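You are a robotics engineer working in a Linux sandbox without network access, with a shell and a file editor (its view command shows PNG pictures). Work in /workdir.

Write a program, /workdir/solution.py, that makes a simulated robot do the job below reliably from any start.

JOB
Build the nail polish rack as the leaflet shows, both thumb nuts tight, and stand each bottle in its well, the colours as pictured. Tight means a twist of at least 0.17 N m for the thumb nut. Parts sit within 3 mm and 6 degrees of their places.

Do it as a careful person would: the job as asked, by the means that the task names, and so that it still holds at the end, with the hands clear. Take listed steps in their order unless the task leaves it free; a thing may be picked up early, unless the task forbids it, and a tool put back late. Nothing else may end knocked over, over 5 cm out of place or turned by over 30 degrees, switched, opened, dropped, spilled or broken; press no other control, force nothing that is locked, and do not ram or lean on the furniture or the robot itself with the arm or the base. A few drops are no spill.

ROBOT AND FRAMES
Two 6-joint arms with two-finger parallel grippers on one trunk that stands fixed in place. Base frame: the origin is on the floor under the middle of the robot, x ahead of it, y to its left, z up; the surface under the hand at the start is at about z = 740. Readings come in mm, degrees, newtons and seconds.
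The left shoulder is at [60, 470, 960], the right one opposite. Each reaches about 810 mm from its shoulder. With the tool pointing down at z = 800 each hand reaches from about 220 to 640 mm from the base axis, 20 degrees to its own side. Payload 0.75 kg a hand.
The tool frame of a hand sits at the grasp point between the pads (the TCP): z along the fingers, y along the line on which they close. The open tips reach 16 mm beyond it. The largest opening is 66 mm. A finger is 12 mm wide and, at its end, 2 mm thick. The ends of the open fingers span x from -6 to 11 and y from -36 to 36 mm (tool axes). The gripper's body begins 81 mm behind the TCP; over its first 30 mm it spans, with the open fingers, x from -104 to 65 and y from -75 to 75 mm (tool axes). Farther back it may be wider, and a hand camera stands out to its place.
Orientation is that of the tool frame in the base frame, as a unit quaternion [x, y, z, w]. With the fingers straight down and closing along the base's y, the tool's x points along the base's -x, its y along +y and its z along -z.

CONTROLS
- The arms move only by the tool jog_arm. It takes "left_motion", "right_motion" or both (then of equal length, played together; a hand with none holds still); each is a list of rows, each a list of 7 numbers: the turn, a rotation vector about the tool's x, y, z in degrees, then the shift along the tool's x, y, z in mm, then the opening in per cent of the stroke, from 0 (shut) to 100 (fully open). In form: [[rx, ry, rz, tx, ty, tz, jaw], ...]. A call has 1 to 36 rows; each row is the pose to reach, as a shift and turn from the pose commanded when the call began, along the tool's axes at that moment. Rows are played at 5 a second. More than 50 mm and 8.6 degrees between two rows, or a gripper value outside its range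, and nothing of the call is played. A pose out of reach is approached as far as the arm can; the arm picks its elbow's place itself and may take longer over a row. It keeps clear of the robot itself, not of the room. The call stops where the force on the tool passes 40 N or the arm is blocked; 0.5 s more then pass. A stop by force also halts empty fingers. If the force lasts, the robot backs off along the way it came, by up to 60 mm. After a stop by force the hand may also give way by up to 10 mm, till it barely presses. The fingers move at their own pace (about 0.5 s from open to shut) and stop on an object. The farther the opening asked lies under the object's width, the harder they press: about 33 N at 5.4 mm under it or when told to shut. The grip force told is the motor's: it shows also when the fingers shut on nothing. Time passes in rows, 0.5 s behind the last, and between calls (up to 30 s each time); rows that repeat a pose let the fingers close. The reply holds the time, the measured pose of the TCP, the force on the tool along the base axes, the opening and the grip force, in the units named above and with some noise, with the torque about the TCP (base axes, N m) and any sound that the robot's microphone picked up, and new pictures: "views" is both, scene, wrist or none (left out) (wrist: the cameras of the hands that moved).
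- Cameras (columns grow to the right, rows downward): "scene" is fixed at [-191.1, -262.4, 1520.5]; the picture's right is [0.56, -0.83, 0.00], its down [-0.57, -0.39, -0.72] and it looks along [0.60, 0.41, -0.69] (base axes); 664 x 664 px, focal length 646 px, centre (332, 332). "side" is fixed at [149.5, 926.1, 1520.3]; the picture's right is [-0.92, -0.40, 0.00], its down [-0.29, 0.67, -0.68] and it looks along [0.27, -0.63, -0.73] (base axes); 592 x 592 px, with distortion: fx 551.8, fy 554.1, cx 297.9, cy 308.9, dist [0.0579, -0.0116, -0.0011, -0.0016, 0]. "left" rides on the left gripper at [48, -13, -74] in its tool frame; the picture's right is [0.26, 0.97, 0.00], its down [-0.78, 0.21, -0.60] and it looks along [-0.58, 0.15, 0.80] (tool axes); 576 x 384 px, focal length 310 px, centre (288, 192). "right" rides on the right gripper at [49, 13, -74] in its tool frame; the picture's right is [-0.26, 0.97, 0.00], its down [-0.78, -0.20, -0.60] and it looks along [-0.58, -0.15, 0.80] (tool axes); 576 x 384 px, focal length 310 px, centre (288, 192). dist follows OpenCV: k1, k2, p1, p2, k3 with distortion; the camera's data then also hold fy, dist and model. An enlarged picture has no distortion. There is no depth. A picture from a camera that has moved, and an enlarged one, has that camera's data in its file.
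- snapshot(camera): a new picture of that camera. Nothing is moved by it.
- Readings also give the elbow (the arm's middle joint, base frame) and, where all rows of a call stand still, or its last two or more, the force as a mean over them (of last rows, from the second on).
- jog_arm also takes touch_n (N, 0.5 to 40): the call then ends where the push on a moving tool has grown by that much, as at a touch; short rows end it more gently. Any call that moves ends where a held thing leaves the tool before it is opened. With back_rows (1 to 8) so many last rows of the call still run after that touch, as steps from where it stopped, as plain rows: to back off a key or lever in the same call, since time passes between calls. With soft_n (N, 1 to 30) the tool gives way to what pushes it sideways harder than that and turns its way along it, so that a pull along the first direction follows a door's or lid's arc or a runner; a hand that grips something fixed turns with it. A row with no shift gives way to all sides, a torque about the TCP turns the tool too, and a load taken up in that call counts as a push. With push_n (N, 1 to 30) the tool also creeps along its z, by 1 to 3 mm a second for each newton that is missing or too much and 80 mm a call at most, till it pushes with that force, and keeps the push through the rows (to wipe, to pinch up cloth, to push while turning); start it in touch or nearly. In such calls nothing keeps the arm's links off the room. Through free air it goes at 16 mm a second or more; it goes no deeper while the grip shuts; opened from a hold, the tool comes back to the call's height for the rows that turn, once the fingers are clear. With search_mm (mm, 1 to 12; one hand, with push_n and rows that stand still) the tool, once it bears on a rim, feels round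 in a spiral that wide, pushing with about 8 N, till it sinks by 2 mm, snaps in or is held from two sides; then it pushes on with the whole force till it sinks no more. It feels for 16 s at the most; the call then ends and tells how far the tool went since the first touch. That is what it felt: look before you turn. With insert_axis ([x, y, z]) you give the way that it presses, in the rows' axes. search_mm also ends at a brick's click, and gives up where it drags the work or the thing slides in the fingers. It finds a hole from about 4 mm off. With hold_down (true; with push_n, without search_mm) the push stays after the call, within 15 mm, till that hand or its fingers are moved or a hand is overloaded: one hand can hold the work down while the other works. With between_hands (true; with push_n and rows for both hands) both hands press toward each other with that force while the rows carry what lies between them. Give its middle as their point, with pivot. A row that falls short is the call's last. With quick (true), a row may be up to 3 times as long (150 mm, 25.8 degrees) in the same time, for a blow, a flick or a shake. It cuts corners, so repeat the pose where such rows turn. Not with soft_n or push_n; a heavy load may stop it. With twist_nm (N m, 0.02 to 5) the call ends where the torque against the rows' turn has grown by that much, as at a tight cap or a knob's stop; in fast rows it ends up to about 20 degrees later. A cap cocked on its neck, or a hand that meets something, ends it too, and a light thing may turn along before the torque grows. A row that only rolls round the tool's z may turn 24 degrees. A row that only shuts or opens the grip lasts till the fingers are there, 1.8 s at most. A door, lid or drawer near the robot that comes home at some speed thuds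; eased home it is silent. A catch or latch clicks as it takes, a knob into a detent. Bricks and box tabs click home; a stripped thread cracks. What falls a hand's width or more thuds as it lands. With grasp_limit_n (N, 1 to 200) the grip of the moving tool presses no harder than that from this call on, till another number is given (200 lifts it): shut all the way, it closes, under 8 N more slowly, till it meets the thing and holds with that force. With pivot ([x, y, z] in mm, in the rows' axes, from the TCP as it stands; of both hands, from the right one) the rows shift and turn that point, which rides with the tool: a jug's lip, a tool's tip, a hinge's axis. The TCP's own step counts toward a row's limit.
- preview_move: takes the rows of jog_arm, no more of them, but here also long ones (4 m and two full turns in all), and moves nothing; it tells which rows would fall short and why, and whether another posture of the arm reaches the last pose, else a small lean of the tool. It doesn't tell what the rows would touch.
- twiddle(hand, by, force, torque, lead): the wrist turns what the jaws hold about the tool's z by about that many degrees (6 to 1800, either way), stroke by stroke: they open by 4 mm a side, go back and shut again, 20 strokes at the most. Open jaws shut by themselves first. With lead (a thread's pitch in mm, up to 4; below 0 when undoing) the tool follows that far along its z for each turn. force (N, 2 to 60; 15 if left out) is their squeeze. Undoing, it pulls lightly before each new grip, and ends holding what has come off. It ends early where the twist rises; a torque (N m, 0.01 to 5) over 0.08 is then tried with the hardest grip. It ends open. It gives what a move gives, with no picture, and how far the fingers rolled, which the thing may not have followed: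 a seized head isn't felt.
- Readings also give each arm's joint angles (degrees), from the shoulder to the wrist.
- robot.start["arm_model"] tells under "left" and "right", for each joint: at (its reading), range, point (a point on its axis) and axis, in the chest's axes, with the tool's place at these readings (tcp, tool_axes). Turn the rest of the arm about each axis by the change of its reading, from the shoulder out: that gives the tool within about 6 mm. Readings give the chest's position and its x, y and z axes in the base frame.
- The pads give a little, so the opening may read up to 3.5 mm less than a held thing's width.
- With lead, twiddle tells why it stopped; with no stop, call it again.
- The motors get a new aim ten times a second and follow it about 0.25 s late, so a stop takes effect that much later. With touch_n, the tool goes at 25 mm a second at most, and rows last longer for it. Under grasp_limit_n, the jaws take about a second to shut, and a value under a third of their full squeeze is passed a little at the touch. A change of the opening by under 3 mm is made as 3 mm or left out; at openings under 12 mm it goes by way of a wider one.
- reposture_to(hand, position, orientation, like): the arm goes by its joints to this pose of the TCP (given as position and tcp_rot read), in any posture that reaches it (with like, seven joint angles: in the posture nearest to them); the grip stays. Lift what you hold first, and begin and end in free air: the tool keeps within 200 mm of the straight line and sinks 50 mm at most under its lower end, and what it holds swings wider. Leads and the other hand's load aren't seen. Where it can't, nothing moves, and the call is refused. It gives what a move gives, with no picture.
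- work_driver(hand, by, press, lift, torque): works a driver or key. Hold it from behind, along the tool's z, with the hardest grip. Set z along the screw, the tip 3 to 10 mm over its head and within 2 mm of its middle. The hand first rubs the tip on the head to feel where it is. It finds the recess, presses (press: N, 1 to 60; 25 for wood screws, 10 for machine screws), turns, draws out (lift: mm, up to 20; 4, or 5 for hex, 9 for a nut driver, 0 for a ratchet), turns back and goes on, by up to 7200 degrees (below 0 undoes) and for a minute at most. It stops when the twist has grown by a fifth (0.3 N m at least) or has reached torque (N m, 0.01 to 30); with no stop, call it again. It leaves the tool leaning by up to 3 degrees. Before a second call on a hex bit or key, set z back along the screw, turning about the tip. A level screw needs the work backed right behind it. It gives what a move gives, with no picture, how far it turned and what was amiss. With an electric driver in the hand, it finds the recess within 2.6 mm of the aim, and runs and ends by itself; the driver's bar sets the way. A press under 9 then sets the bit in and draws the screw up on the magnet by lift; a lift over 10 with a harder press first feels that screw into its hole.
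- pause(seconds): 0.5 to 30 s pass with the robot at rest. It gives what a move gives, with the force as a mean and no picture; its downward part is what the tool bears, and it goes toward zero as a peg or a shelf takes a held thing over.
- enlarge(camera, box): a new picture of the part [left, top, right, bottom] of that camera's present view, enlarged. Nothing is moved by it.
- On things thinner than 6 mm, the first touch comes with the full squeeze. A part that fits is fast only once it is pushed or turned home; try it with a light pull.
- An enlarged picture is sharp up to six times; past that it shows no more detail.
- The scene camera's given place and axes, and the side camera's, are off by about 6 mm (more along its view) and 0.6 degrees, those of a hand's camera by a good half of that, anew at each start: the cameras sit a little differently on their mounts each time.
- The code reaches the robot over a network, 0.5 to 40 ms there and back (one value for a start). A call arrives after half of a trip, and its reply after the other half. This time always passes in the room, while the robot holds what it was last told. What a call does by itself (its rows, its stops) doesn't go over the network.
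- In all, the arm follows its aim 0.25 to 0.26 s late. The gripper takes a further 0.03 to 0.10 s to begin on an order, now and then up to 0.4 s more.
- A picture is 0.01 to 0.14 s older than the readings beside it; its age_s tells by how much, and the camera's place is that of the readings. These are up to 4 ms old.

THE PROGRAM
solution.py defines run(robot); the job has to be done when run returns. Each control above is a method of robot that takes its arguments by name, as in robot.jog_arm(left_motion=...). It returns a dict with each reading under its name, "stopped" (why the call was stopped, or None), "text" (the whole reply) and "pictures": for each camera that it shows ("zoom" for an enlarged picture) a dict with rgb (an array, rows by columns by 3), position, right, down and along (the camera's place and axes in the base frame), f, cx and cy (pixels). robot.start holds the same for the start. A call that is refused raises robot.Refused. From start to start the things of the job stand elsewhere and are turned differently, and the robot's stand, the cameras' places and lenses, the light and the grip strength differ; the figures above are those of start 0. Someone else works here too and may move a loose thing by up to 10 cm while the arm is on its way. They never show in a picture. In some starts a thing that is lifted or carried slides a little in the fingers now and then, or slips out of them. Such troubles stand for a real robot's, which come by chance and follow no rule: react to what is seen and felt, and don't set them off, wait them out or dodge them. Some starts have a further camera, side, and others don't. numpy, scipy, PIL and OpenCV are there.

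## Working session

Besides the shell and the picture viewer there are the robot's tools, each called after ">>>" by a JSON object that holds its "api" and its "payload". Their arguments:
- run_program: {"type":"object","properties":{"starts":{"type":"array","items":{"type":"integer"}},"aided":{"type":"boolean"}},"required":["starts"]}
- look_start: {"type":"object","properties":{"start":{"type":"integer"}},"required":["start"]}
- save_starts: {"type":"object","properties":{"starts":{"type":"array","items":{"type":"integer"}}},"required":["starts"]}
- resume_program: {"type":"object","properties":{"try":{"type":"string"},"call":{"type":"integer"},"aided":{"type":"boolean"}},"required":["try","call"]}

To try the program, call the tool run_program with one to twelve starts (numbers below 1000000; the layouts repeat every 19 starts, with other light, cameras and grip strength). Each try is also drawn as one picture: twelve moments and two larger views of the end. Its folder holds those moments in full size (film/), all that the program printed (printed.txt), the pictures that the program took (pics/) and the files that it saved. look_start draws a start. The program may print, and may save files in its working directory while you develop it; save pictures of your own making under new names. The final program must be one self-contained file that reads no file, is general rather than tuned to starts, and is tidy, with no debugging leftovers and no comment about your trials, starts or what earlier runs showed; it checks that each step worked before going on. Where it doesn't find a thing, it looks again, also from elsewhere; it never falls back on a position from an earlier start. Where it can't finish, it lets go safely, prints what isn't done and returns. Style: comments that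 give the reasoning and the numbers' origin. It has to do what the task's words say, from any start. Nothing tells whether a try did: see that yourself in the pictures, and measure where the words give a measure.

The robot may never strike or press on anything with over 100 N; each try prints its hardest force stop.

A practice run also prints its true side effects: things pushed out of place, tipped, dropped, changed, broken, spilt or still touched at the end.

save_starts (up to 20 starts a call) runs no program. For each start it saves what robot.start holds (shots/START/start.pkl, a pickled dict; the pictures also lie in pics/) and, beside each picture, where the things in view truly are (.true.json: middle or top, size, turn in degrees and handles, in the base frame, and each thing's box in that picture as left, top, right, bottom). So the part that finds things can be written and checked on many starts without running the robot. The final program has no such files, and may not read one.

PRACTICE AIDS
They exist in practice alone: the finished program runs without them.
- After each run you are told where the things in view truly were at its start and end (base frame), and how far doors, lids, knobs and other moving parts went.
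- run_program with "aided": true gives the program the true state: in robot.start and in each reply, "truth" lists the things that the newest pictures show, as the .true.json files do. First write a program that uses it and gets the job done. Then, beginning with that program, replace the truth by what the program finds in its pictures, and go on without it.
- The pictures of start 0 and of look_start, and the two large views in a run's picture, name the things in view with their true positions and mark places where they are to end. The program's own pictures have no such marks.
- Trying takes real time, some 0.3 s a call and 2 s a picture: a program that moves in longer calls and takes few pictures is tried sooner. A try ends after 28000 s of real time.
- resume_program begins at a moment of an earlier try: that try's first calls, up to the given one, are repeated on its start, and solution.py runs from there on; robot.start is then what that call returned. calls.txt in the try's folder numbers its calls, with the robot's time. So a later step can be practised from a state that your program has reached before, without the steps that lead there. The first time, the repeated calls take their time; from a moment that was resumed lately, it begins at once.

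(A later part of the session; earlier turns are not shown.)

```bash
cd /workdir; cat src/50_arm.py src/60_world.py
```

```text
# -------------------------------------------------------------------- arms

# Friction leaves a joint this far (degrees) behind its aim, whichever way it
# came; a step smaller than the grain doesn't break it loose.
JOINT_PLAY = np.array([0.12, 1.08, 0.4, 0.1, 0.22, 0.12])
JOINT_GRAIN = np.array([0.06, 0.15, 0.12, 0.1, 0.1, 0.12])
# Each move also ends about a millimetre off by chance, so only the shoulder's large play is learnt fast.
LEARNING = np.array([0.1, 0.5, 0.15, 0.1, 0.1, 0.1])
FULL_OPENING = 66.0


def camera_pose(picture):
    u, _, vt = np.linalg.svd(np.array([picture['right'], picture['down'], picture['along']]).T)
    return frame(picture['position'], u @ vt)


@functools.cache
def hand_balls(hand, opening):
    """Balls (x, y, z, r) that fill the fingers, the rail, both cameras and the wrist."""
    balls = [(x, y, -97, 16) for x in (-22, -2, 16) for y in np.linspace(-60, 60, 7)]
    balls += [(-82, 0, -104, 23), (-58, 0, -112, 20), (-84, 0, -126, 23), (52, SENSE[hand] * 13, -78, 12),
              (0, 0, -135, 33), (0, 0, -170, 40), (0, 0, -205, 45)]
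    for back in (1.5, 5, 9, 14, 20, 27, 35, 44, 54, 66, 80):
        r = min(1.3 + 0.17 * back, 11)
        x0, x1 = -3 - 0.36 * min(back, 76), 8 + 0.21 * min(back, 60) + 8 * (back > 50)
        balls += [(x, s * (opening / 2 + 0.09 * back + r), 16 - back, r)
                  for x in np.linspace(x0 + r, x1 - r, 4) for s in (-1, 1)]
    return np.array(balls)


class Arm:
    """One arm: its calibration, its pictures and its moves.

    The readings are off by a nearly constant angle at each joint. `offsets`
    holds these angles; `joints`, `pose` and all goals are the true ones.
    """

    def __init__(self, job, hand):
        self.job, self.hand = job, hand
        self.offsets = np.zeros(6)
        self.aim = self.read_pose()  # the pose last commanded, as the robot reckons it
        self.aim_known = False
        self.jaw = FULL_OPENING
        self.given_mount = self.mount = inv(self.aim) @ camera_pose(job.last['pictures'][hand])
        self.play = np.tile(JOINT_PLAY, (2, 1))  # as learnt lately: for moves down and up
        self.practised = False       # calibrated on the rack where that now stands
        self.load = None             # the thing in the fingers
        self.grip = None             # its pose in the tool frame
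        self.width = None            # the opening with which it was taken

    def reading(self, name):
        return self.job.last[f'{self.hand}_{name}']

    def read_pose(self):
        return frame(self.reading('position'), Rotation.from_quat(self.reading('tcp_rot')).as_matrix())

    @property
    def joints(self):
        """From the read angles and the read pose, each weighted by its rounding."""
        q, T = np.delete(self.reading('joint angles'), 2), self.read_pose()
        weight = 0.035 / np.array([0.1, 0.1, 0.1, 0.05, 0.05, 0.05])
        J = weight[:, None] * jacobian(self.hand, q, T[:3, 3])
        miss = weight * gap(T, tool_at(self.hand, q))
        return q + np.linalg.solve(J.T @ J + np.eye(6), J.T @ miss) + self.offsets

    @property
    def pose(self):
        return tool_at(self.hand, self.joints)

    @property
    def opening(self):
        return self.reading('opening')

    def reach(self, T, slack=0.0):
        """Joint angles for a pose, or None if it is not comfortably in reach."""
        q = joints_for(self.hand, T)
        if q is not None and np.all(q > JOINT_LOW - slack) and np.all(q < JOINT_HIGH + slack):
            return q
        return None

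    def balls(self, q, opening):
        """The hand and the forearm as balls in the base frame."""
        T, elbow, wrist, _ = chain(self.hand, q)
        hand = hand_balls(self.hand, round(opening))
        forearm = np.c_[np.linspace(wrist, elbow, 8)[1:], np.full(7, 40)]
        return np.vstack([np.c_[put(T, hand[:, :3]), hand[:, 3]], forearm])

    def shot(self, picture=None):
        """A picture of the hand camera with the fingers masked out."""
        if picture is None:
            picture = self.job.call('snapshot', camera=self.hand)['pictures'][self.hand]
        shot = Shot(picture, self.pose @ self.mount)
        shot.arm, shot.tool, shot.joints, shot.opening = self, self.pose, self.joints - self.offsets, self.opening
        for hull in finger_hulls(self.opening):
            shot.cover(put(shot.tool, hull), 2)
        return shot

    def redate(self, shot):
        """Gives an older picture the benefit of the present calibration."""
        shot.tool = tool_at(self.hand, shot.joints + self.offsets)
        shot.T = shot.tool @ self.mount

    def sync(self):
        """Rows count from the commanded pose, which no reading tells; this sets it outright."""
        if not self.aim_known:
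            self.aim = self.aim_for(self.joints, 0)
            self.job.call('reposture_to', hand=self.hand, position=self.aim[:3, 3].tolist(),
                          orientation=Rotation.from_matrix(self.aim[:3, :3]).as_quat().tolist(),
                          like=list(self.reading('joint angles')))
            self.aim_known = True

    def aim_for(self, q, way):
        """The aim that brings the joints to rest at q when they arrive from the side `way`."""
        # The shoulder's sag and friction both grow with the arm's lever.
        lever = stretch(self.hand, chain(self.hand, q)[2]) / 450
        sag = np.array([0, 1.35 * lever, 0.35, 0, 0.08, 0])
        play = np.where(way < 0, *self.play) + (0, 0.75 * (lever - 1), 0, 0, 0, 0)
        return tool_at(self.hand, q - self.offsets - sag + way * play)

    def send(self, aims):
        """Plays aims, one a row, in as few calls as the limits on rows allow."""
        rows, last = [], self.aim
        for aim in aims:
            step = gap(aim, last)
            n = math.ceil(max(size(step[:3]) / 49, size(step[3:]) / 8.4, 1))
            rows += [nudge(last, step * k / n) for k in range(1, n + 1)]
            last = aim
        for first in range(0, len(rows), 36):
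            part, origin = rows[first:first + 36], inv(self.aim)
            steps = [gap(origin @ aim, np.eye(4)) for aim in part]
            motion = [[*map(float, v[3:]), *map(float, v[:3]), 100 * self.jaw / FULL_OPENING] for v in steps]
            reply = self.job.call('jog_arm', **{self.hand + '_motion': motion})
            self.aim = part[-1]
            if reply['stopped']:
                self.lose_aim()
                raise Trouble(f'the {self.hand} arm was stopped: {reply["stopped"]}')

    def follow(self, path, hold=2, free=True):
        """Moves through joint angles, one set a row; in `free` air it learns from the miss."""
        if free:
            self.sync()
        at, way, aims = self.joints, np.zeros(6), []
        for q in path:
            moves = np.abs(q - at) > JOINT_GRAIN
            way[moves], at[moves] = np.sign(q - at)[moves], q[moves]
            aims.append(self.aim_for(q, way))
        self.send(aims + aims[-1:] * hold)
        if free and hold:
            short = way * (path[-1] - self.joints)
            self.play += np.array([way < 0, way > 0]) * LEARNING * np.clip(short, -0.5, 0.5)
            self.play = np.clip(self.play, 0.3 * JOINT_PLAY - 0.1, 1.7 * JOINT_PLAY + 0.2)

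    def line(self, T, step=20.0, start=None):
        """Joint angles on the straight way to T, `step` mm or a fifth as many degrees apart."""
        start = self.pose if start is None else start
        v = gap(T, start)
        n = math.ceil(max(size(v[:3]) / step, size(v[3:]) * 5 / step, 1))
        path = [self.reach(nudge(start, v * k / n), slack=6) for k in range(1, n + 1)]
        if any(q is None for q in path):
            raise Trouble('the way is out of reach')
        return path

    def glide(self, T, step=20.0, hold=2, free=True):
        self.follow(self.line(T, step), hold, free)

    def sidestep(self, q, point, shift, twist=0.0):
        """Joint angles that shift a point of the tool sideways by the waist and the wrist.

        The shoulder and the elbow stick too much for steps of a millimetre.
        """
        share = np.array([0.3, 0, 0, 1, 1, 1])
        J = jacobian(self.hand, q, put(tool_at(self.hand, q), point))[[0, 1, 5]] * share
        return q + share * (J.T @ np.linalg.solve(J @ J.T + 0.02 * np.eye(3), [shift[0], shift[1], twist]))

    def swung(self, point, z):
        """The joint angles after the shoulder alone has taken a point of the tool to the height z."""
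        q, p = self.joints, put(self.pose, point)
        q[1] += (z - p[2]) / jacobian(self.hand, q, p)[2, 1]
        return q

    def settle(self, T, point, tolerance=0.8, twist=1.5, hover=0.0):
        """Brings a point of the tool to where the pose T has it, or to where `land` takes it there."""
        goal = put(T, point)
        for attempt in range(10):
            height = put(self.pose, point)[2] - goal[2] - hover
            end = tool_at(self.hand, self.swung(point, goal[2])) if hover else self.pose
            miss = np.r_[goal - put(end, point), gap(T, end)[3:]]
            if attempt and max(size(miss[:2]), abs(height)) > 13:
                raise Trouble(f'something holds the {self.hand} arm up')
            if size(miss[:2]) > 4 or abs(height) > 1.5 + hover / 5 + attempt / 10 or size(miss[3:5]) > 2:
                self.glide(raised(T, hover), 6)
            elif size(miss[:2]) > tolerance * (1 + attempt / 15) or abs(miss[5]) > twist:
                self.follow([self.sidestep(self.joints, point, miss, miss[5])], hold=1)
            else:
                break

    def land(self, point, z, rock=0.0, shift=(0, 0)):
        """Lowers a point of the tool by the shoulder alone, whose arc no other joint's friction can
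        bend. `rock` turns the hand to and fro about its axis on the way; `shift` adds a sidestep."""
        rows = 18 if rock else 5
        path = np.linspace(self.joints, self.sidestep(self.swung(point, z), point, shift), rows + 1)[1:]
        path[:, 5] += rock * np.sin(np.arange(1, rows + 1) * np.pi / 3)
        self.follow(path, free=False)

    @property
    def rolled(self):
        """The last joint's angle, counted about the tool's z."""
        return SENSE[self.hand] * self.reading('joint angles')[6]

    def roll(self, angle, step, **options):
        """Turns the tool about its z, `step` degrees a row; returns why it stopped early, if it did."""
        n = max(1, math.ceil(abs(angle) / step))
        rows = [[0, 0, float(angle) * min(k, n) / n, 0, 0, 0, 100 * self.jaw / FULL_OPENING] for k in range(1, n + 2)]
        stopped = self.job.call('jog_arm', **{self.hand + '_motion': rows}, **options)['stopped']
        self.aim = self.aim @ frame(yaw=angle)
        if stopped:
            self.lose_aim()
        return stopped

    def lose_aim(self):
        """After a stop the robot aims at about the pose that it reads."""
        self.aim, self.aim_known = self.read_pose(), False

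    def relax(self):
        """Takes the push off whatever the hand touches."""
        self.send([self.aim_for(self.joints, 0)] * 2)

    def set_jaw(self, opening):
        self.jaw = opening
        self.send([self.aim] * 2)


# --------------------------------------------------------- what lies where

# The robot's own stand and the two arms' feet, generously.
ROBOT = [block(-300, 175, -420, 420, 600, 830)] + [post(60, y, 115, 600, 900) for y in (-470, 470)]


# The leaflet's steps 2 to 8: what goes where in the base's frame. Its rows of bottles
# are read from left to right in the picture "from above".
Step = collections.namedtuple('Step', 'name shape seat')
LOWER_TIER = frame((0, SLOT_Y - PIN_Y, SLOT_FLOOR + STEP_LOW))
TOP_TIER = frame((0, SLOT_Y + PIN_Y, SLOT_FLOOR + STEP_HIGH))
ROWS = ((raised(TOP_TIER, TIER_TOP), ('blue', 'purple', 'black')),
        (raised(LOWER_TIER, TIER_TOP), ('orange', 'yellow', 'green')),
        (frame((0, FRONT_Y, BASE_TOP)), ('red', 'pink', 'white')))
STEPS = ([Step('side', SIDE, frame((x, SLOT_Y, SLOT_FLOOR))) for x in (-SLOT_X, SLOT_X)]
         + [Step('tier', TIER, seat) for seat in (LOWER_TIER, TOP_TIER)]
         + [Step('thumb nut', NUT, TOP_TIER @ frame((x, 0, TIER_TOP))) for x in (-SLOT_X, SLOT_X)]
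         + [Step(f'{colour} bottle', BOTTLE, row @ frame((x, 0, -WELL_DEPTH)))
            for row, colours in ROWS for x, colour in zip(COLUMNS, colours)])


class Thing:
    def __init__(self, name, shape):
        self.name, self.shape = name, shape
        self.T = None     # its pose, when it was last seen
        self.lost = True  # it isn't known where it is now
        self.seat = None  # its pose in the base's frame, once it is built in

    def found(self, T):
        self.T, self.lost = T, False

    @property
    def solids(self):
        return moved(self.T, self.shape.solids)

    @property
    def is_round(self):
        return self.shape in (NUT, BOTTLE)


def outline_balls(shape):
    """Small balls along the edges of a shape's solids, in its own frame."""
    points = []
    for T, half, is_round in shape.solids:
        if is_round:
            ring = circle((0, 0, 0), half[0], n=8)[:, :3]
        else:
            ring = rectangle(-half[0], half[0], -half[1], half[1], 0, step=14)[:, :3]
        points += [put(T, ring + s * half[2] * Z) for s in (-1, 0, 1)]
    return np.c_[np.vstack(points), np.ones(sum(map(len, points)))]


class World:
    """The things, the pictures that keep track of them, and the arms' calibration."""

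    def __init__(self, robot):
        self.robot, self.last = robot, robot.start
        self.arms = [Arm(self, hand) for hand in HANDS]
        self.left, self.right = self.arms
        self.base, self.holder, self.leaflet = Thing('base', BASE), Thing('holder', HOLDER), Thing('leaflet', LEAFLET)
        self.parts = [Thing(step.name, step.shape) for step in STEPS]
        self.things = [self.base, self.holder, self.leaflet] + self.parts
        self.table = None
        self.sightings = []
        self.landmarks = []
        self.touched = True  # the rack may have shifted since it was last seen

    def call(self, name, **arguments):
        try:
            reply = getattr(self.robot, name)(**arguments)
        except self.robot.Refused as refusal:
            raise Trouble(f'{name} was refused: {refusal}') from refusal
        if 'left_position' in reply:
            self.last = reply
        return reply

    def solids(self, *without):
        """Everything on the table but these and what the hands hold."""
        gone = [*without, *(arm.load for arm in self.arms)]
        return [s for thing in self.things if not thing.lost and thing not in gone for s in thing.solids]

    def in_the_way(self, *without):
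        """The solids that may hide something in a picture."""
        held = [s for arm in self.arms if arm.load and arm.load not in without
                for s in moved(arm.pose @ arm.grip, arm.load.shape.solids)]
        return self.solids(*without) + held

    # ---- calibration

    def note(self, shot, landmark, found):
        """Keeps a fit of a landmark (None: the hand's own fingers) for the calibration."""
        # Beyond the picture's own doubt, the arm's model is good to 0.2 mm and 0.08 degrees.
        doubt = np.linalg.inv(found.info + 1e-3 * np.eye(6)) + np.diag([0.2] * 3 + [0.08] * 3) ** 2
        self.sightings.append((shot.arm, shot.joints, landmark, inv(shot.T) @ found.T, np.linalg.inv(doubt)))

    def note_fingers(self, shot):
        free, shot.free = shot.free, np.ones_like(shot.free)
        shape, doubt = finger_shape(shot.opening), (3, 3, 3, 0.4, 0.4, 0.4)
        found = fit(shot, shape, shot.tool, doubt, search=9)
        found = fit(shot, shape, shot.tool, doubt, start=found.T)
        shot.free = free
        if found.good(0.75, 60):
            self.note(shot, None, found)

    def calibrate(self):
        """Finds the joint offsets, camera mounts and landmark poses that explain all sightings."""
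        n = 24 + 3 * len(self.landmarks)
        # The offsets reach some degrees at the wrist; the mounts' doubt is given with the task.
        doubt = np.r_[np.tile([1.5, 1, 1, 3, 3, 3, 3, 3, 3, 0.35, 0.35, 0.35], 2), np.full(n - 24, 50)]
        for outlier in (100, 20, 8, 5, 5):  # in standard deviations
            x = [np.r_[arm.offsets, gap(arm.mount, arm.given_mount)] for arm in self.arms]
            info, pull = np.diag(1 / doubt ** 2), -np.r_[x[0], x[1], np.zeros(n - 24)] / doubt ** 2
            for arm, q, landmark, seen, weight in self.sightings:
                tool, k = tool_at(arm.hand, q + arm.offsets), 12 * self.arms.index(arm)
                camera, J = tool @ arm.mount, np.zeros((6, n))
                T = camera @ seen
                J[:, k + 6:k + 12] = np.kron(np.eye(2), tool[:3, :3])
                J[:3, k + 9:k + 12] = np.radians(np.cross(tool[:3, :3].T, T[:3, 3] - camera[:3, 3])).T
                if landmark is not None:
                    J[:, k:k + 6] = jacobian(arm.hand, q + arm.offsets, T[:3, 3])
                    J[[0, 1, 5], 24 + 3 * landmark + np.arange(3)] = -1
                miss = gap(T, tool if landmark is None else self.landmarks[landmark])
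                weight = weight / (1 + miss @ weight @ miss / outlier ** 2)
                info += J.T @ weight @ J
                pull -= J.T @ weight @ miss
            step = np.linalg.solve(info, pull)
            for arm, v in zip(self.arms, step[:24].reshape(2, 12)):
                arm.offsets, arm.mount = arm.offsets + v[:6], nudge(arm.mount, v[6:])
            self.landmarks = [nudge(T, [a, b, 0, 0, 0, c]) for T, (a, b, c) in zip(self.landmarks, step[24:].reshape(-1, 3))]

    @property
    def built(self):
        return [part for part in self.parts if part.seat is not None]

    @property
    def loose(self):
        return [part for part in self.parts if part.seat is None and all(arm.load is not part for arm in self.arms)]

    @property
    def rack(self):
        """The shape of the wooden parts built so far, and the things that it is made of."""
        parts = [part for part in self.built if not part.is_round]
        return joined([(BASE, np.eye(4))] + [(part.shape, part.seat) for part in parts]), [self.base, *parts]

    def move_rack(self, T):
        self.base.found(T)
        for part in self.built:
            part.T = T @ part.seat

    def see_rack(self, shot, search=5, doubt=KNOWN):
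        """Measures the rack as far as it is built; each such sight also betters the calibration."""
        shape, parts = self.rack
        others = self.in_the_way(*parts)
        found = fit(shot, shape, self.base.T, doubt, others, search)
        if not (found.good(0.65, 40) or found.good(0.8, 14) and doubt is KNOWN):
            return False
        if self.touched or doubt is KNOWN and apart(found.T, self.base.T) > 2.5:
            self.landmarks.append(upright(found.T, TABLE))
            self.touched = False
        self.note(shot, len(self.landmarks) - 1, found)
        self.calibrate()
        self.move_rack(self.landmarks[-1])
        shot.arm.redate(shot)
        return True

    # ---- planning moves

    def room(self, arm, q, opening, solids, grip=None):
        """The least clearance of the arm, and of its load held with `grip`, from the solids."""
        balls = arm.balls(q, opening)
        if grip is not None:
            load = outline_balls(arm.load.shape)
            balls = np.vstack([balls, np.c_[put(tool_at(arm.hand, q) @ grip, load[:, :3]), load[:, 3]]])
        lo, hi = balls[:, :3].min(0) - 90, balls[:, :3].max(0) + 90
        near = [s for s in solids + ROBOT if size(s[0][:3, 3] - np.clip(s[0][:3, 3], lo, hi)) < size(s[1])]
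        return (clearance(balls[:, :3], near) - balls[:, 3]).min()

    def lifted(self, arm, T, z):
        """T raised to the height z, and drawn towards the shoulder as far as the reach needs."""
        inward = unit(np.r_[SHOULDER[arm.hand][:2] - T[:2, 3], 0])
        for shift in (0, 10, 20, 35, 50, 70, 100, -20, -50):
            pose = frame(np.r_[T[:2, 3], max(z, T[2, 3])] + shift * inward, T[:3, :3])
            if arm.reach(pose, slack=3) is not None:
                return pose
        return None

    def travel(self, arm, goal, hold=2):
        """Goes up, across and down to the goal, no higher than it takes to pass over everything."""
        start, solids, best = arm.pose, self.solids(), None
        opening = arm.opening if arm.load else max(arm.opening, arm.jaw)
        for z in np.arange(max(start[2, 3], goal[2, 3]), 1120, 25):
            a, b = self.lifted(arm, start, z), self.lifted(arm, goal, z)
            if a is None or b is None:
                continue
            qa, qb = joints_for(arm.hand, a), joints_for(arm.hand, b)
            speed = 30 if arm.load else 42  # mm a row
            length = sum(size(tool_at(arm.hand, p)[:3, 3] - tool_at(arm.hand, q)[:3, 3])
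                         for p, q in itertools.pairwise(np.linspace(qa, qb, 5)))
            rows = math.ceil(max(length / speed, size(gap(a, b)[3:]) / 8, np.abs(qb - qa).max() / 9, 1))
            across = np.linspace(qa, qb, rows + 1)
            room = min(self.room(arm, q, opening, solids, arm.grip) for q in across)
            if best is None or room > best[0] + 2:
                best = room, a, b, across
            # The joints lag unevenly, which bends a fast move by up to some 15 mm.
            if room > (22 if rows > 2 else 8):
                break
        if best is None or best[0] < 4:
            raise Trouble('there is no free way')
        _, a, b, across = best
        path = []
        if size(gap(a, start)[:3]) > 1:
            path += arm.line(a, 25) + [across[0]]
        path += list(across[1:])
        if size(gap(goal, b)[:3]) > 1:
            path += [across[-1]] + arm.line(goal, 25, b)
        arm.follow(path, hold)

    def park(self, arm):
        """Tucks an arm away on its own side, above everything."""
        s = SENSE[arm.hand]
        goal = frame((330, -s * 540, 1030), down(-s * 15))
        if size(gap(goal, arm.pose)[:3]) > 60:
            self.travel(arm, goal, hold=0)

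    def go(self, arm, goal):
        """Travels to where a picture is to be taken, with the other arm out of the way."""
        self.park(self.right if arm is self.left else self.left)
        self.travel(arm, goal, hold=3)
```

```bash
cd /workdir; cat src/65_looking.py src/70_handling.py
```

```text
# ------------------------------------------------------------------ looking

# Places of the hand (distance and direction from its shoulder) whose pictures cover the table.
TOUR = {'left': ((330, -55), (470, -50), (470, -22), (470, 8), (330, 22), (330, -18)),
        'right': ((330, 18), (470, 20), (470, 48), (330, 55))}
# The ways in which a part can lie on the table, and what sets it off from the table.
STANDING = np.eye(4)
RESTS = {TIER: ([STANDING], wooden),
         SIDE: ([STANDING, frame((-40, 0, 6), turn(1, 90)), frame((40, 0, 6), turn(1, -90))], wooden),
         BOTTLE: ([STANDING, frame((-30, 0, 14.5), turn(1, 90))], busy),
         NUT: ([STANDING], wooden)}


class Looking(World):
    def look(self, arm, point, z, swing=0, tilts=(-25, -10, 0, 10, 20, 30, 40)):
        """A picture of a point from the height z, with the first tilt that can be had; or None."""
        for tilt in tilts:
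            R = down(azimuth(arm.hand, point) + swing, tilt)
            camera = frame(R=R) @ arm.mount
            ray = unit(camera[:3, 2] - 0.15 * camera[:3, 1])  # just clear of the fingertips
            T = frame(point + ray * (z + camera[2, 3] - point[2]) / ray[2] - camera[:3, 3], R)
            q = arm.reach(T)
            if q is not None and self.room(arm, q, FULL_OPENING, self.solids(), arm.grip) > 20:
                arm.jaw = arm.jaw if arm.load else FULL_OPENING
                self.go(arm, T)
                return arm.shot()
        return None

    def tour(self, swing=0):
        """Pictures of the whole table, looking down as steeply as the wrists allow."""
        shots = []
        for arm in (self.right, self.left):
            for distance, direction in TOUR[arm.hand]:
                place = SHOULDER[arm.hand] + turn(2, direction + swing / 3) @ (distance, 0, 70)
                poses = [frame(place, down(direction + swing, tilt)) for tilt in range(-25, 1, 5)]
                arm.jaw = arm.jaw if arm.load else FULL_OPENING
                self.go(arm, next(T for T in poses if arm.reach(T) is not None))
                shots.append(arm.shot())
        return shots

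    def study_rack(self, arm, doubt=KNOWN):
        """Looks at the rack with the wrist bent in several ways, which brings out the joints' offsets."""
        shots, seen, up = [], 0, 45 if self.built else 0
        for swing, tilts, z in ((0, (-10, 0, 10, 20, 30), 1000), (50, (0, 10, 20, 30), 950), (0, (25, 35), 930),
                                (-50, (0, 10, 20, 30), 950), (10, (-10, 0, 10, 20, 30), 915),
                                (25, (10, 20, 30), 980), (-25, (10, 20, 30), 980)):
            shot = self.look(arm, self.base.T[:3, 3] + up * Z, z + up, swing, tilts) if seen < 5 else None
            if shot:
                shots.append(shot)
                self.note_fingers(shot)
                seen += self.see_rack(shot, doubt[0] * 1.5 + 3, doubt)
        if seen < 3:
            self.base.lost = True
            raise Trouble('the rack is not where it was')
        arm.practised = True
        return shots

    def find_rack(self, shots, doubt):
        shape, parts = self.rack
        others, allowed = self.solids(*parts), distances(self.table, TABLE) < 0 if self.table else 1
        fits = [confirm(shots, shape, guess @ frame(yaw=angle), others, doubt, 30)
                for guess in guesses(shots, BASE, STANDING, wooden, allowed)[:2] for angle in (0, 180)]
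        best = max(fits, key=lambda found: found.share, default=Fit(None))
        if best.good(0.7, 100):
            self.move_rack(upright(best.T, TABLE))
            self.touched = True

    def find_holder(self, shots):
        loaded, others = joined([(HOLDER, STANDING)] + [(SIDE, T) for T in IN_HOLDER]), self.solids()
        allowed = (distances(self.table, TABLE) < -20) & (distances(others, TABLE + 8) > 30)
        fits = [confirm(shots, loaded, guess @ frame(yaw=angle), others)
                for guess in guesses(shots, HOLDER, STANDING, dark, allowed)[:3] for angle in range(0, 360, 90)]
        best = max(fits, key=lambda found: found.share, default=Fit(None))
        if best.good(0.68, 100):
            self.holder.found(upright(best.T, TABLE))
            for side, T in zip([part for part in self.parts if part.shape is SIDE], IN_HOLDER):
                side.found(self.holder.T @ T)

    def find_parts(self, shots, shape):
        """Looks in the pictures for the lost parts of one shape."""
        missing = [part for part in self.parts if part.lost and part.shape is shape]
        if not missing:
            return
        rests, likeness = RESTS[shape]
        others = self.solids()
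        # The table's near edge may lie in the robot's shadow, and seem farther off than it is.
        allowed = (distances(self.table, TABLE) < 10) & (distances(others, TABLE + 8) > 6)
        for rest in rests:
            poses = guesses(shots, shape, rest, likeness, allowed)[:8 + 5 * len(missing)]
            if shape is SIDE and rest is STANDING and not self.holder.lost:
                poses += [self.holder.T @ T for T in IN_HOLDER]
            fits, taken = [], self.solids(self.holder) if shape is SIDE else others
            for found in sorted((confirm(shots, shape, T, others) for T in poses), key=lambda found: -found.share):
                middle = put(found.T, shape.solids[0][0][None, :3, 3])
                if found.good(0.68, 30) and clearance(middle, taken)[0] > 4:
                    fits.append(found)
                    taken = taken + moved(found.T, shape.solids)
            cost = np.zeros((len(fits), len(missing)))
            if shape is BOTTLE:
                tones = [POLISH[part.name.split()[0]] for part in missing]
                for k, found in enumerate(fits):
                    cost[k] = np.nan_to_num(np.linalg.norm(polish_seen(shots, found.T, others) - tones, axis=1), nan=1)
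            for k, j in zip(*linear_sum_assignment(np.minimum(cost, 0.6) - [[f.share] for f in fits])) if fits else ():
                if cost[k, j] < 0.45:
                    missing[j].found(frame(fits[k].T[:3, 3], yaw=yaw_of(fits[k].T @ inv(rest))) @ frame(R=rest[:3, :3]))
            missing = [part for part in missing if part.lost]
            if not missing:
                return

    def survey(self):
        """Finds the base, calibrates both arms on it, and then finds the table and all that is on it."""
        shots = self.tour(35 if self.sightings else 0)
        for shot in shots:
            self.note_fingers(shot)
        self.find_rack(shots, UNCALIBRATED)
        if self.base.lost:
            raise Trouble('the base is not to be seen')
        for arm in self.arms:
            for shot in best_views([shot for shot in shots if shot.arm is arm], BASE, self.base.T, (), 2):
                arm.redate(shot)
                self.see_rack(shot, 40, UNCALIBRATED)
            shots += self.study_rack(arm, UNCALIBRATED)
        for shot in shots:
            shot.arm.redate(shot)
        self.table = find_table(shots, self.base.T)
        self.find_holder(shots)
        self.find_parts(shots, TIER)
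        self.leaflet.found(find_leaflet(shots, self.base.T, self.solids()))
        for shape in (BOTTLE, NUT):
            self.find_parts(shots, shape)

    def find_lost(self):
        """Looks for what is lost: around its last place from three sides, then all over the table, twice."""
        shots = []
        for swing in (0, 45, -45, -30, 35):
            lost = [thing for thing in [self.base, *self.parts] if thing.lost]
            if not lost:
                return
            if swing % 45:
                shots += self.tour(swing)
            elif lost[0].T is not None:
                point = np.r_[lost[0].T[:2, 3], TABLE]
                arm = min(self.arms, key=lambda arm: stretch(arm.hand, point) + 300 * bool(arm.load))
                shots += filter(None, [self.look(arm, point, 1020, swing)])
            if shots and self.base.lost:
                self.find_rack(shots, LOOSE)
            if shots and self.holder.lost:
                self.find_holder(shots)
            for shape in RESTS if shots and not self.base.lost else ():
                self.find_parts(shots, shape)
        lost = [thing.name for thing in [self.base, *self.parts] if thing.lost]
        if lost:
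            raise Trouble(f'not to be seen: {", ".join(lost)}')

    def measure(self, shot, part, search=10):
        """Refines the pose of a part that lies loose; False if it isn't there."""
        others = self.in_the_way(part)
        found = fit(shot, part.shape, part.T, LOOSE, others, search)
        if not found.good(0.6, 20):
            return False
        shift = gap(found.T, part.T) * (1, 1, 1, 0, 0, not (part.is_round and lean_of(part.T) < 5))
        part.found(nudge(part.T, shift))
        return True

    def check_around(self, shot, *without):
        """Notices loose parts that have gone from where this picture should show them well."""
        for part in self.loose:
            if part.lost or part in without or size(part.T[:3, 3] - shot.eye) > 300:
                continue
            others = self.in_the_way(part)
            if len(shot.visible(part.shape, part.T, others)) > 0.6 * len(part.shape.edges(part.T, shot.eye)):
                part.lost = fit(shot, part.shape, part.T, LOOSE, others, 8).share < 0.4


# ------------------------------------------------- picking up and putting down

PAD = np.array([0.0, 0, 7])  # between the pads and on the wrist's axis, in the tool frame
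# A hold: the tool's pose in the part's frame, its tilt, the part's width there, the opening to come with.
Hold = collections.namedtuple('Hold', 'tool tilt width opening')


def holds(point, headings, tilts, width, opening):
    return [Hold(frame(point, down(heading, tilt)) @ frame(-PAD), tilt, width, opening)
            for tilt in tilts for heading in headings]


ALL_ROUND, SLIGHT, STEEP = range(0, 360, 15), (0, 10, -10, 20, -20, 30, -30), (38, 46, 54, 60, 66, 74)
# Upright holds come first. Steep ones reach far things, and stand fallen ones up again.
# Bottles are taken by the cap, which leaves room beside their neighbours in the rack.
HOLDS = {BOTTLE: holds((0, 0, 62), ALL_ROUND, SLIGHT + STEEP, 14.5, 40),
         NUT: holds((0, 0, 12.5), ALL_ROUND, SLIGHT + STEEP[:2], 25, 48),
         TIER: [hold for tilt in SLIGHT for x in (0, 30, -30)
                for hold in holds((x, 0, 12.5), (0, 180), [tilt], 44, FULL_OPENING)],
         SIDE: holds((0, 18, 66), (90, -90), SLIGHT + STEEP[:2], 12, 36)
         + [hold for tilt in STEEP[2:] for s in (1, -1)
            for hold in holds((-6 * s, 24, 70), [90 - 90 * s], [tilt], 48, FULL_OPENING)]}
# Beyond these tilts the camera loses sight of the place where a part goes in; a nut has to be spun.
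MOST_TILT = {BOTTLE: 30, NUT: 0, TIER: 20, SIDE: 20}


def poses_like(part, T):
    """The poses that are as good as T by the part's symmetry."""
    turns = ALL_ROUND if part.is_round else (0, 180) if part.shape is TIER else (0,)
    return [T @ frame(yaw=angle) for angle in turns]


def before(part, T, hold):
    """The tool's pose from which the camera has the whole part in view, just before a hold."""
    R, x, y = (T @ hold.tool)[:3, :3], *put(hold.tool, PAD)[:2]
    middle = put(T, (x, y, part.shape.height / 2))
    return frame(middle - R @ (-12, 0, max(60, part.shape.height / 2 + 38)), R)


class Handling(Looking):
    def strain(self, arm, tool, above, opening, solids):
        """How awkward it is to come to a tool pose from the one above it; infinite if it can't be done."""
        q, high = arm.reach(tool), arm.reach(above, slack=2)
        if q is None or high is None:
            return math.inf
        balls = arm.balls(q, opening)
        if (balls[:, 2] - 1.3 * balls[:, 3]).min() < TABLE:
            return math.inf
        room = min(self.room(arm, joints, opening, solids) for joints in (q, (q + high) / 2, high))
        if room < 2.5:
            return math.inf
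        return 3 * max(0, 12 - room) + abs(q[5]) / 15 + abs(q[3]) / 10 + max(0, 58 - q[2])

    def best_drop(self, arm, part, tool, width, target, solids):
        """The least strain of putting a part down at the target, and the pose that gives it."""
        return min(((self.strain(arm, T @ tool, raised(T @ tool, 45), width + 12, solids), T)
                    for T in poses_like(part, target)), key=lambda option: option[0])

    def best_hold(self, arm, part, source, target, solids, most_tilt=90):
        """The cost and the hold for taking a part from the source to the target, if one is given."""
        best, drops = (math.inf, None), {}
        for hold in HOLDS[part.shape]:
            cost = abs(hold.tilt) + size(put(hold.tool, PAD)[:2]) * (part.shape is TIER)
            if abs(hold.tilt) > most_tilt or cost > best[0]:
                continue
            key = hold.tilt if part.is_round else id(hold)
            cost += drops.get(key, 0)
            if cost < best[0]:
                cost += self.strain(arm, source @ hold.tool, before(part, source, hold), hold.opening, solids)
            if cost < best[0] and target is not None and key not in drops:
                drops[key] = self.best_drop(arm, part, hold.tool, hold.width, target, solids)[0]
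                cost += drops[key]
            if cost < best[0]:
                best = cost, hold
        return best

    def free_places(self, part, arms, solids):
        """Upright poses on the bare table, the handiest for these arms first."""
        room = np.minimum(distances(solids, TABLE + 8), 12 - distances(self.table, TABLE)).astype(np.float32)
        cost = np.linalg.norm(GRID - part.T[:2, 3], axis=2) / 250
        for arm in arms:
            cost += np.maximum(np.abs(stretch(arm.hand, GRID) - 430) - 80, 0) / 40
        yaws, costs = [0] if part.is_round else range(0, 180 if part.shape is TIER else 360, 30), []
        for yaw in yaws:
            outline = distances(moved(frame(yaw=yaw), part.shape.solids), 8, footprint_cells(part.shape)) < 0
            margin = cv2.erode(room, outline.astype(np.uint8))
            costs.append(np.where(margin > 22, cost + np.maximum(50 - margin, 0) / 15, np.inf))
        costs = np.array(costs)
        while np.isfinite(costs.min()):
            k, i, j = np.unravel_index(costs.argmin(), costs.shape)
            yield frame((*GRID[i, j], TABLE), yaw=yaws[k])
            costs[k][np.linalg.norm(GRID - GRID[i, j], axis=2) < 30] = np.inf

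    def slid_grips(self, view, shape, grip):
        """The likeliest poses of a load that may have slid and swung between the pads."""
        shifts = np.array(list(itertools.product(np.arange(-10, 10.1, 0.8), (-0.5, 0, 0.5), np.arange(-12, 18))))
        slopes, options = view.slopes(1.8), []
        for angle in np.arange(-24, 24.1, 1.5):
            T = frame(PAD, turn(1, angle)) @ frame(-PAD) @ grip
            E = view.visible(shape, T)
            if len(E) > 15:
                E = E[::1 + len(E) // 120]
                score = view.agreement(E, slopes, view.project(E[:, None, :3] + shifts)) * (1 - abs(angle) / 100)
                options.append((score.max(), frame(shifts[score.argmax()]) @ T))
        return [T for _, T in sorted(options, key=lambda option: -option[0])[:4]]

    def measure_grip(self, shot):
        """Finds how the load lies in the fingers."""
        arm = shot.arm
        view, shape, doubt = shot.seen_from(shot.tool), arm.load.shape, (3, 1, 2, 0.8, 3, 0.8)
        found = fit(view, shape, arm.grip, doubt, search=3)
        for T in self.slid_grips(view, shape, arm.grip) if found.share < 0.88 else ():
            other = fit(view, shape, T, doubt)
            if other.good(found.share + 0.04, 15):
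                found = other
        if found.good(0.5, 15):
            arm.grip = found.T
        return found

    def pick(self, arm, part, hold):
        arm.jaw = hold.opening
        self.go(arm, before(part, part.T, hold))
        shot = arm.shot()
        if not self.measure(shot, part):
            part.lost = True
            raise Trouble(f'the {part.name} is not where it was')
        self.check_around(shot, part)
        tool = part.T @ hold.tool
        arm.glide(tool @ frame(-14 * Z), 12, hold=0)
        arm.glide(tool, 6)
        arm.settle(tool, PAD, 1.2, 1.0)
        arm.set_jaw(0)
        if not hold.width - 4 < arm.opening < hold.width + 2.5:
            arm.set_jaw(hold.opening)
            raise Trouble(f'the fingers have missed the {part.name}')
        arm.load, arm.grip, arm.width = part, inv(arm.pose) @ part.T, arm.opening
        arm.grip[1, 3] -= put(arm.grip @ hold.tool, PAD)[1]  # the pads have centred it
        arm.glide(raised(arm.pose, 25), 8, hold=0, free=False)

    def let_go(self, arm):
        """Opens the fingers where they are, and takes them up clear of the part."""
        part = arm.load
        arm.relax()
        part.found(arm.pose @ arm.grip)
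        arm.load = arm.grip = None
        arm.set_jaw(min(FULL_OPENING, arm.width + 14))
        arm.glide(self.lifted(arm, arm.pose, part.T[2, 3] + part.shape.height + 34), 12, hold=3, free=False)

    def put_down(self, arm, place):
        part = arm.load
        place = self.best_drop(arm, part, inv(arm.grip), arm.width, place, self.solids())[1]
        self.go(arm, raised(place @ inv(arm.grip), 25))
        self.measure_grip(arm.shot())
        arm.glide(raised(place @ inv(arm.grip), 6), 8)
        arm.glide(raised(place @ inv(arm.grip), -5), 3, free=False)
        self.let_go(arm)
        part.T = upright(part.T, TABLE)

    def shift(self, part, keep_free=(), onward=None, limit=math.inf):
        """Stands a part somewhere else: off the solids `keep_free`, and where `onward` (an arm and
        a target) can take it from. Returns False if there is no such place at a cost under the limit."""
        now = self.solids(part)
        later, best = now + list(keep_free), (limit,)
        for giver in sorted(self.arms, key=lambda arm: stretch(arm.hand, part.T[:3, 3])):
            if self.best_hold(giver, part, part.T, None, now)[1] is None:
                continue
            taker, target = onward or (giver, None)
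            for place in itertools.islice(self.free_places(part, (giver, taker), later), 30):
                cost = self.best_hold(taker, part, place, target, later, MOST_TILT[part.shape])[0]
                first, hold = self.best_hold(giver, part, part.T, place, now) if cost < best[0] else (math.inf, None)
                if first + cost < best[0]:
                    best = first + cost, giver, hold, place
                    if cost < 40 and first < abs(hold.tilt) + 50:
                        break
        if len(best) == 1:
            return False
        _, giver, hold, place = best
        self.pick(giver, part, hold)
        self.put_down(giver, place)
        return True

    def put_aside(self, arm):
        """Stands the load on the nearest free place that the arm can get it to."""
        part, solids = arm.load, self.solids()
        part.T = arm.pose @ arm.grip
        for place in itertools.islice(self.free_places(part, [arm], solids), 60):
            if self.best_drop(arm, part, inv(arm.grip), arm.width, place, solids)[0] < math.inf:
                return self.put_down(arm, place)
        raise Trouble(f'there is no place for the {part.name}')

    def get_clear(self):
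        """After a mishap: finds out whether a load is gone, and lifts a hand that is low."""
        for arm in self.arms:
            if arm.load and arm.opening < arm.width - 4:
                arm.load.T, arm.load.lost = arm.pose @ arm.grip, True
                arm.load = arm.grip = None
            if not arm.load and arm.jaw == 0:
                arm.set_jaw(min(FULL_OPENING, arm.opening + 14))
            above = self.lifted(arm, arm.pose, min(arm.pose[2, 3] + 45, 980))
            if above is not None and arm.pose[2, 3] < 970:
                arm.glide(above, 8, free=False)
```

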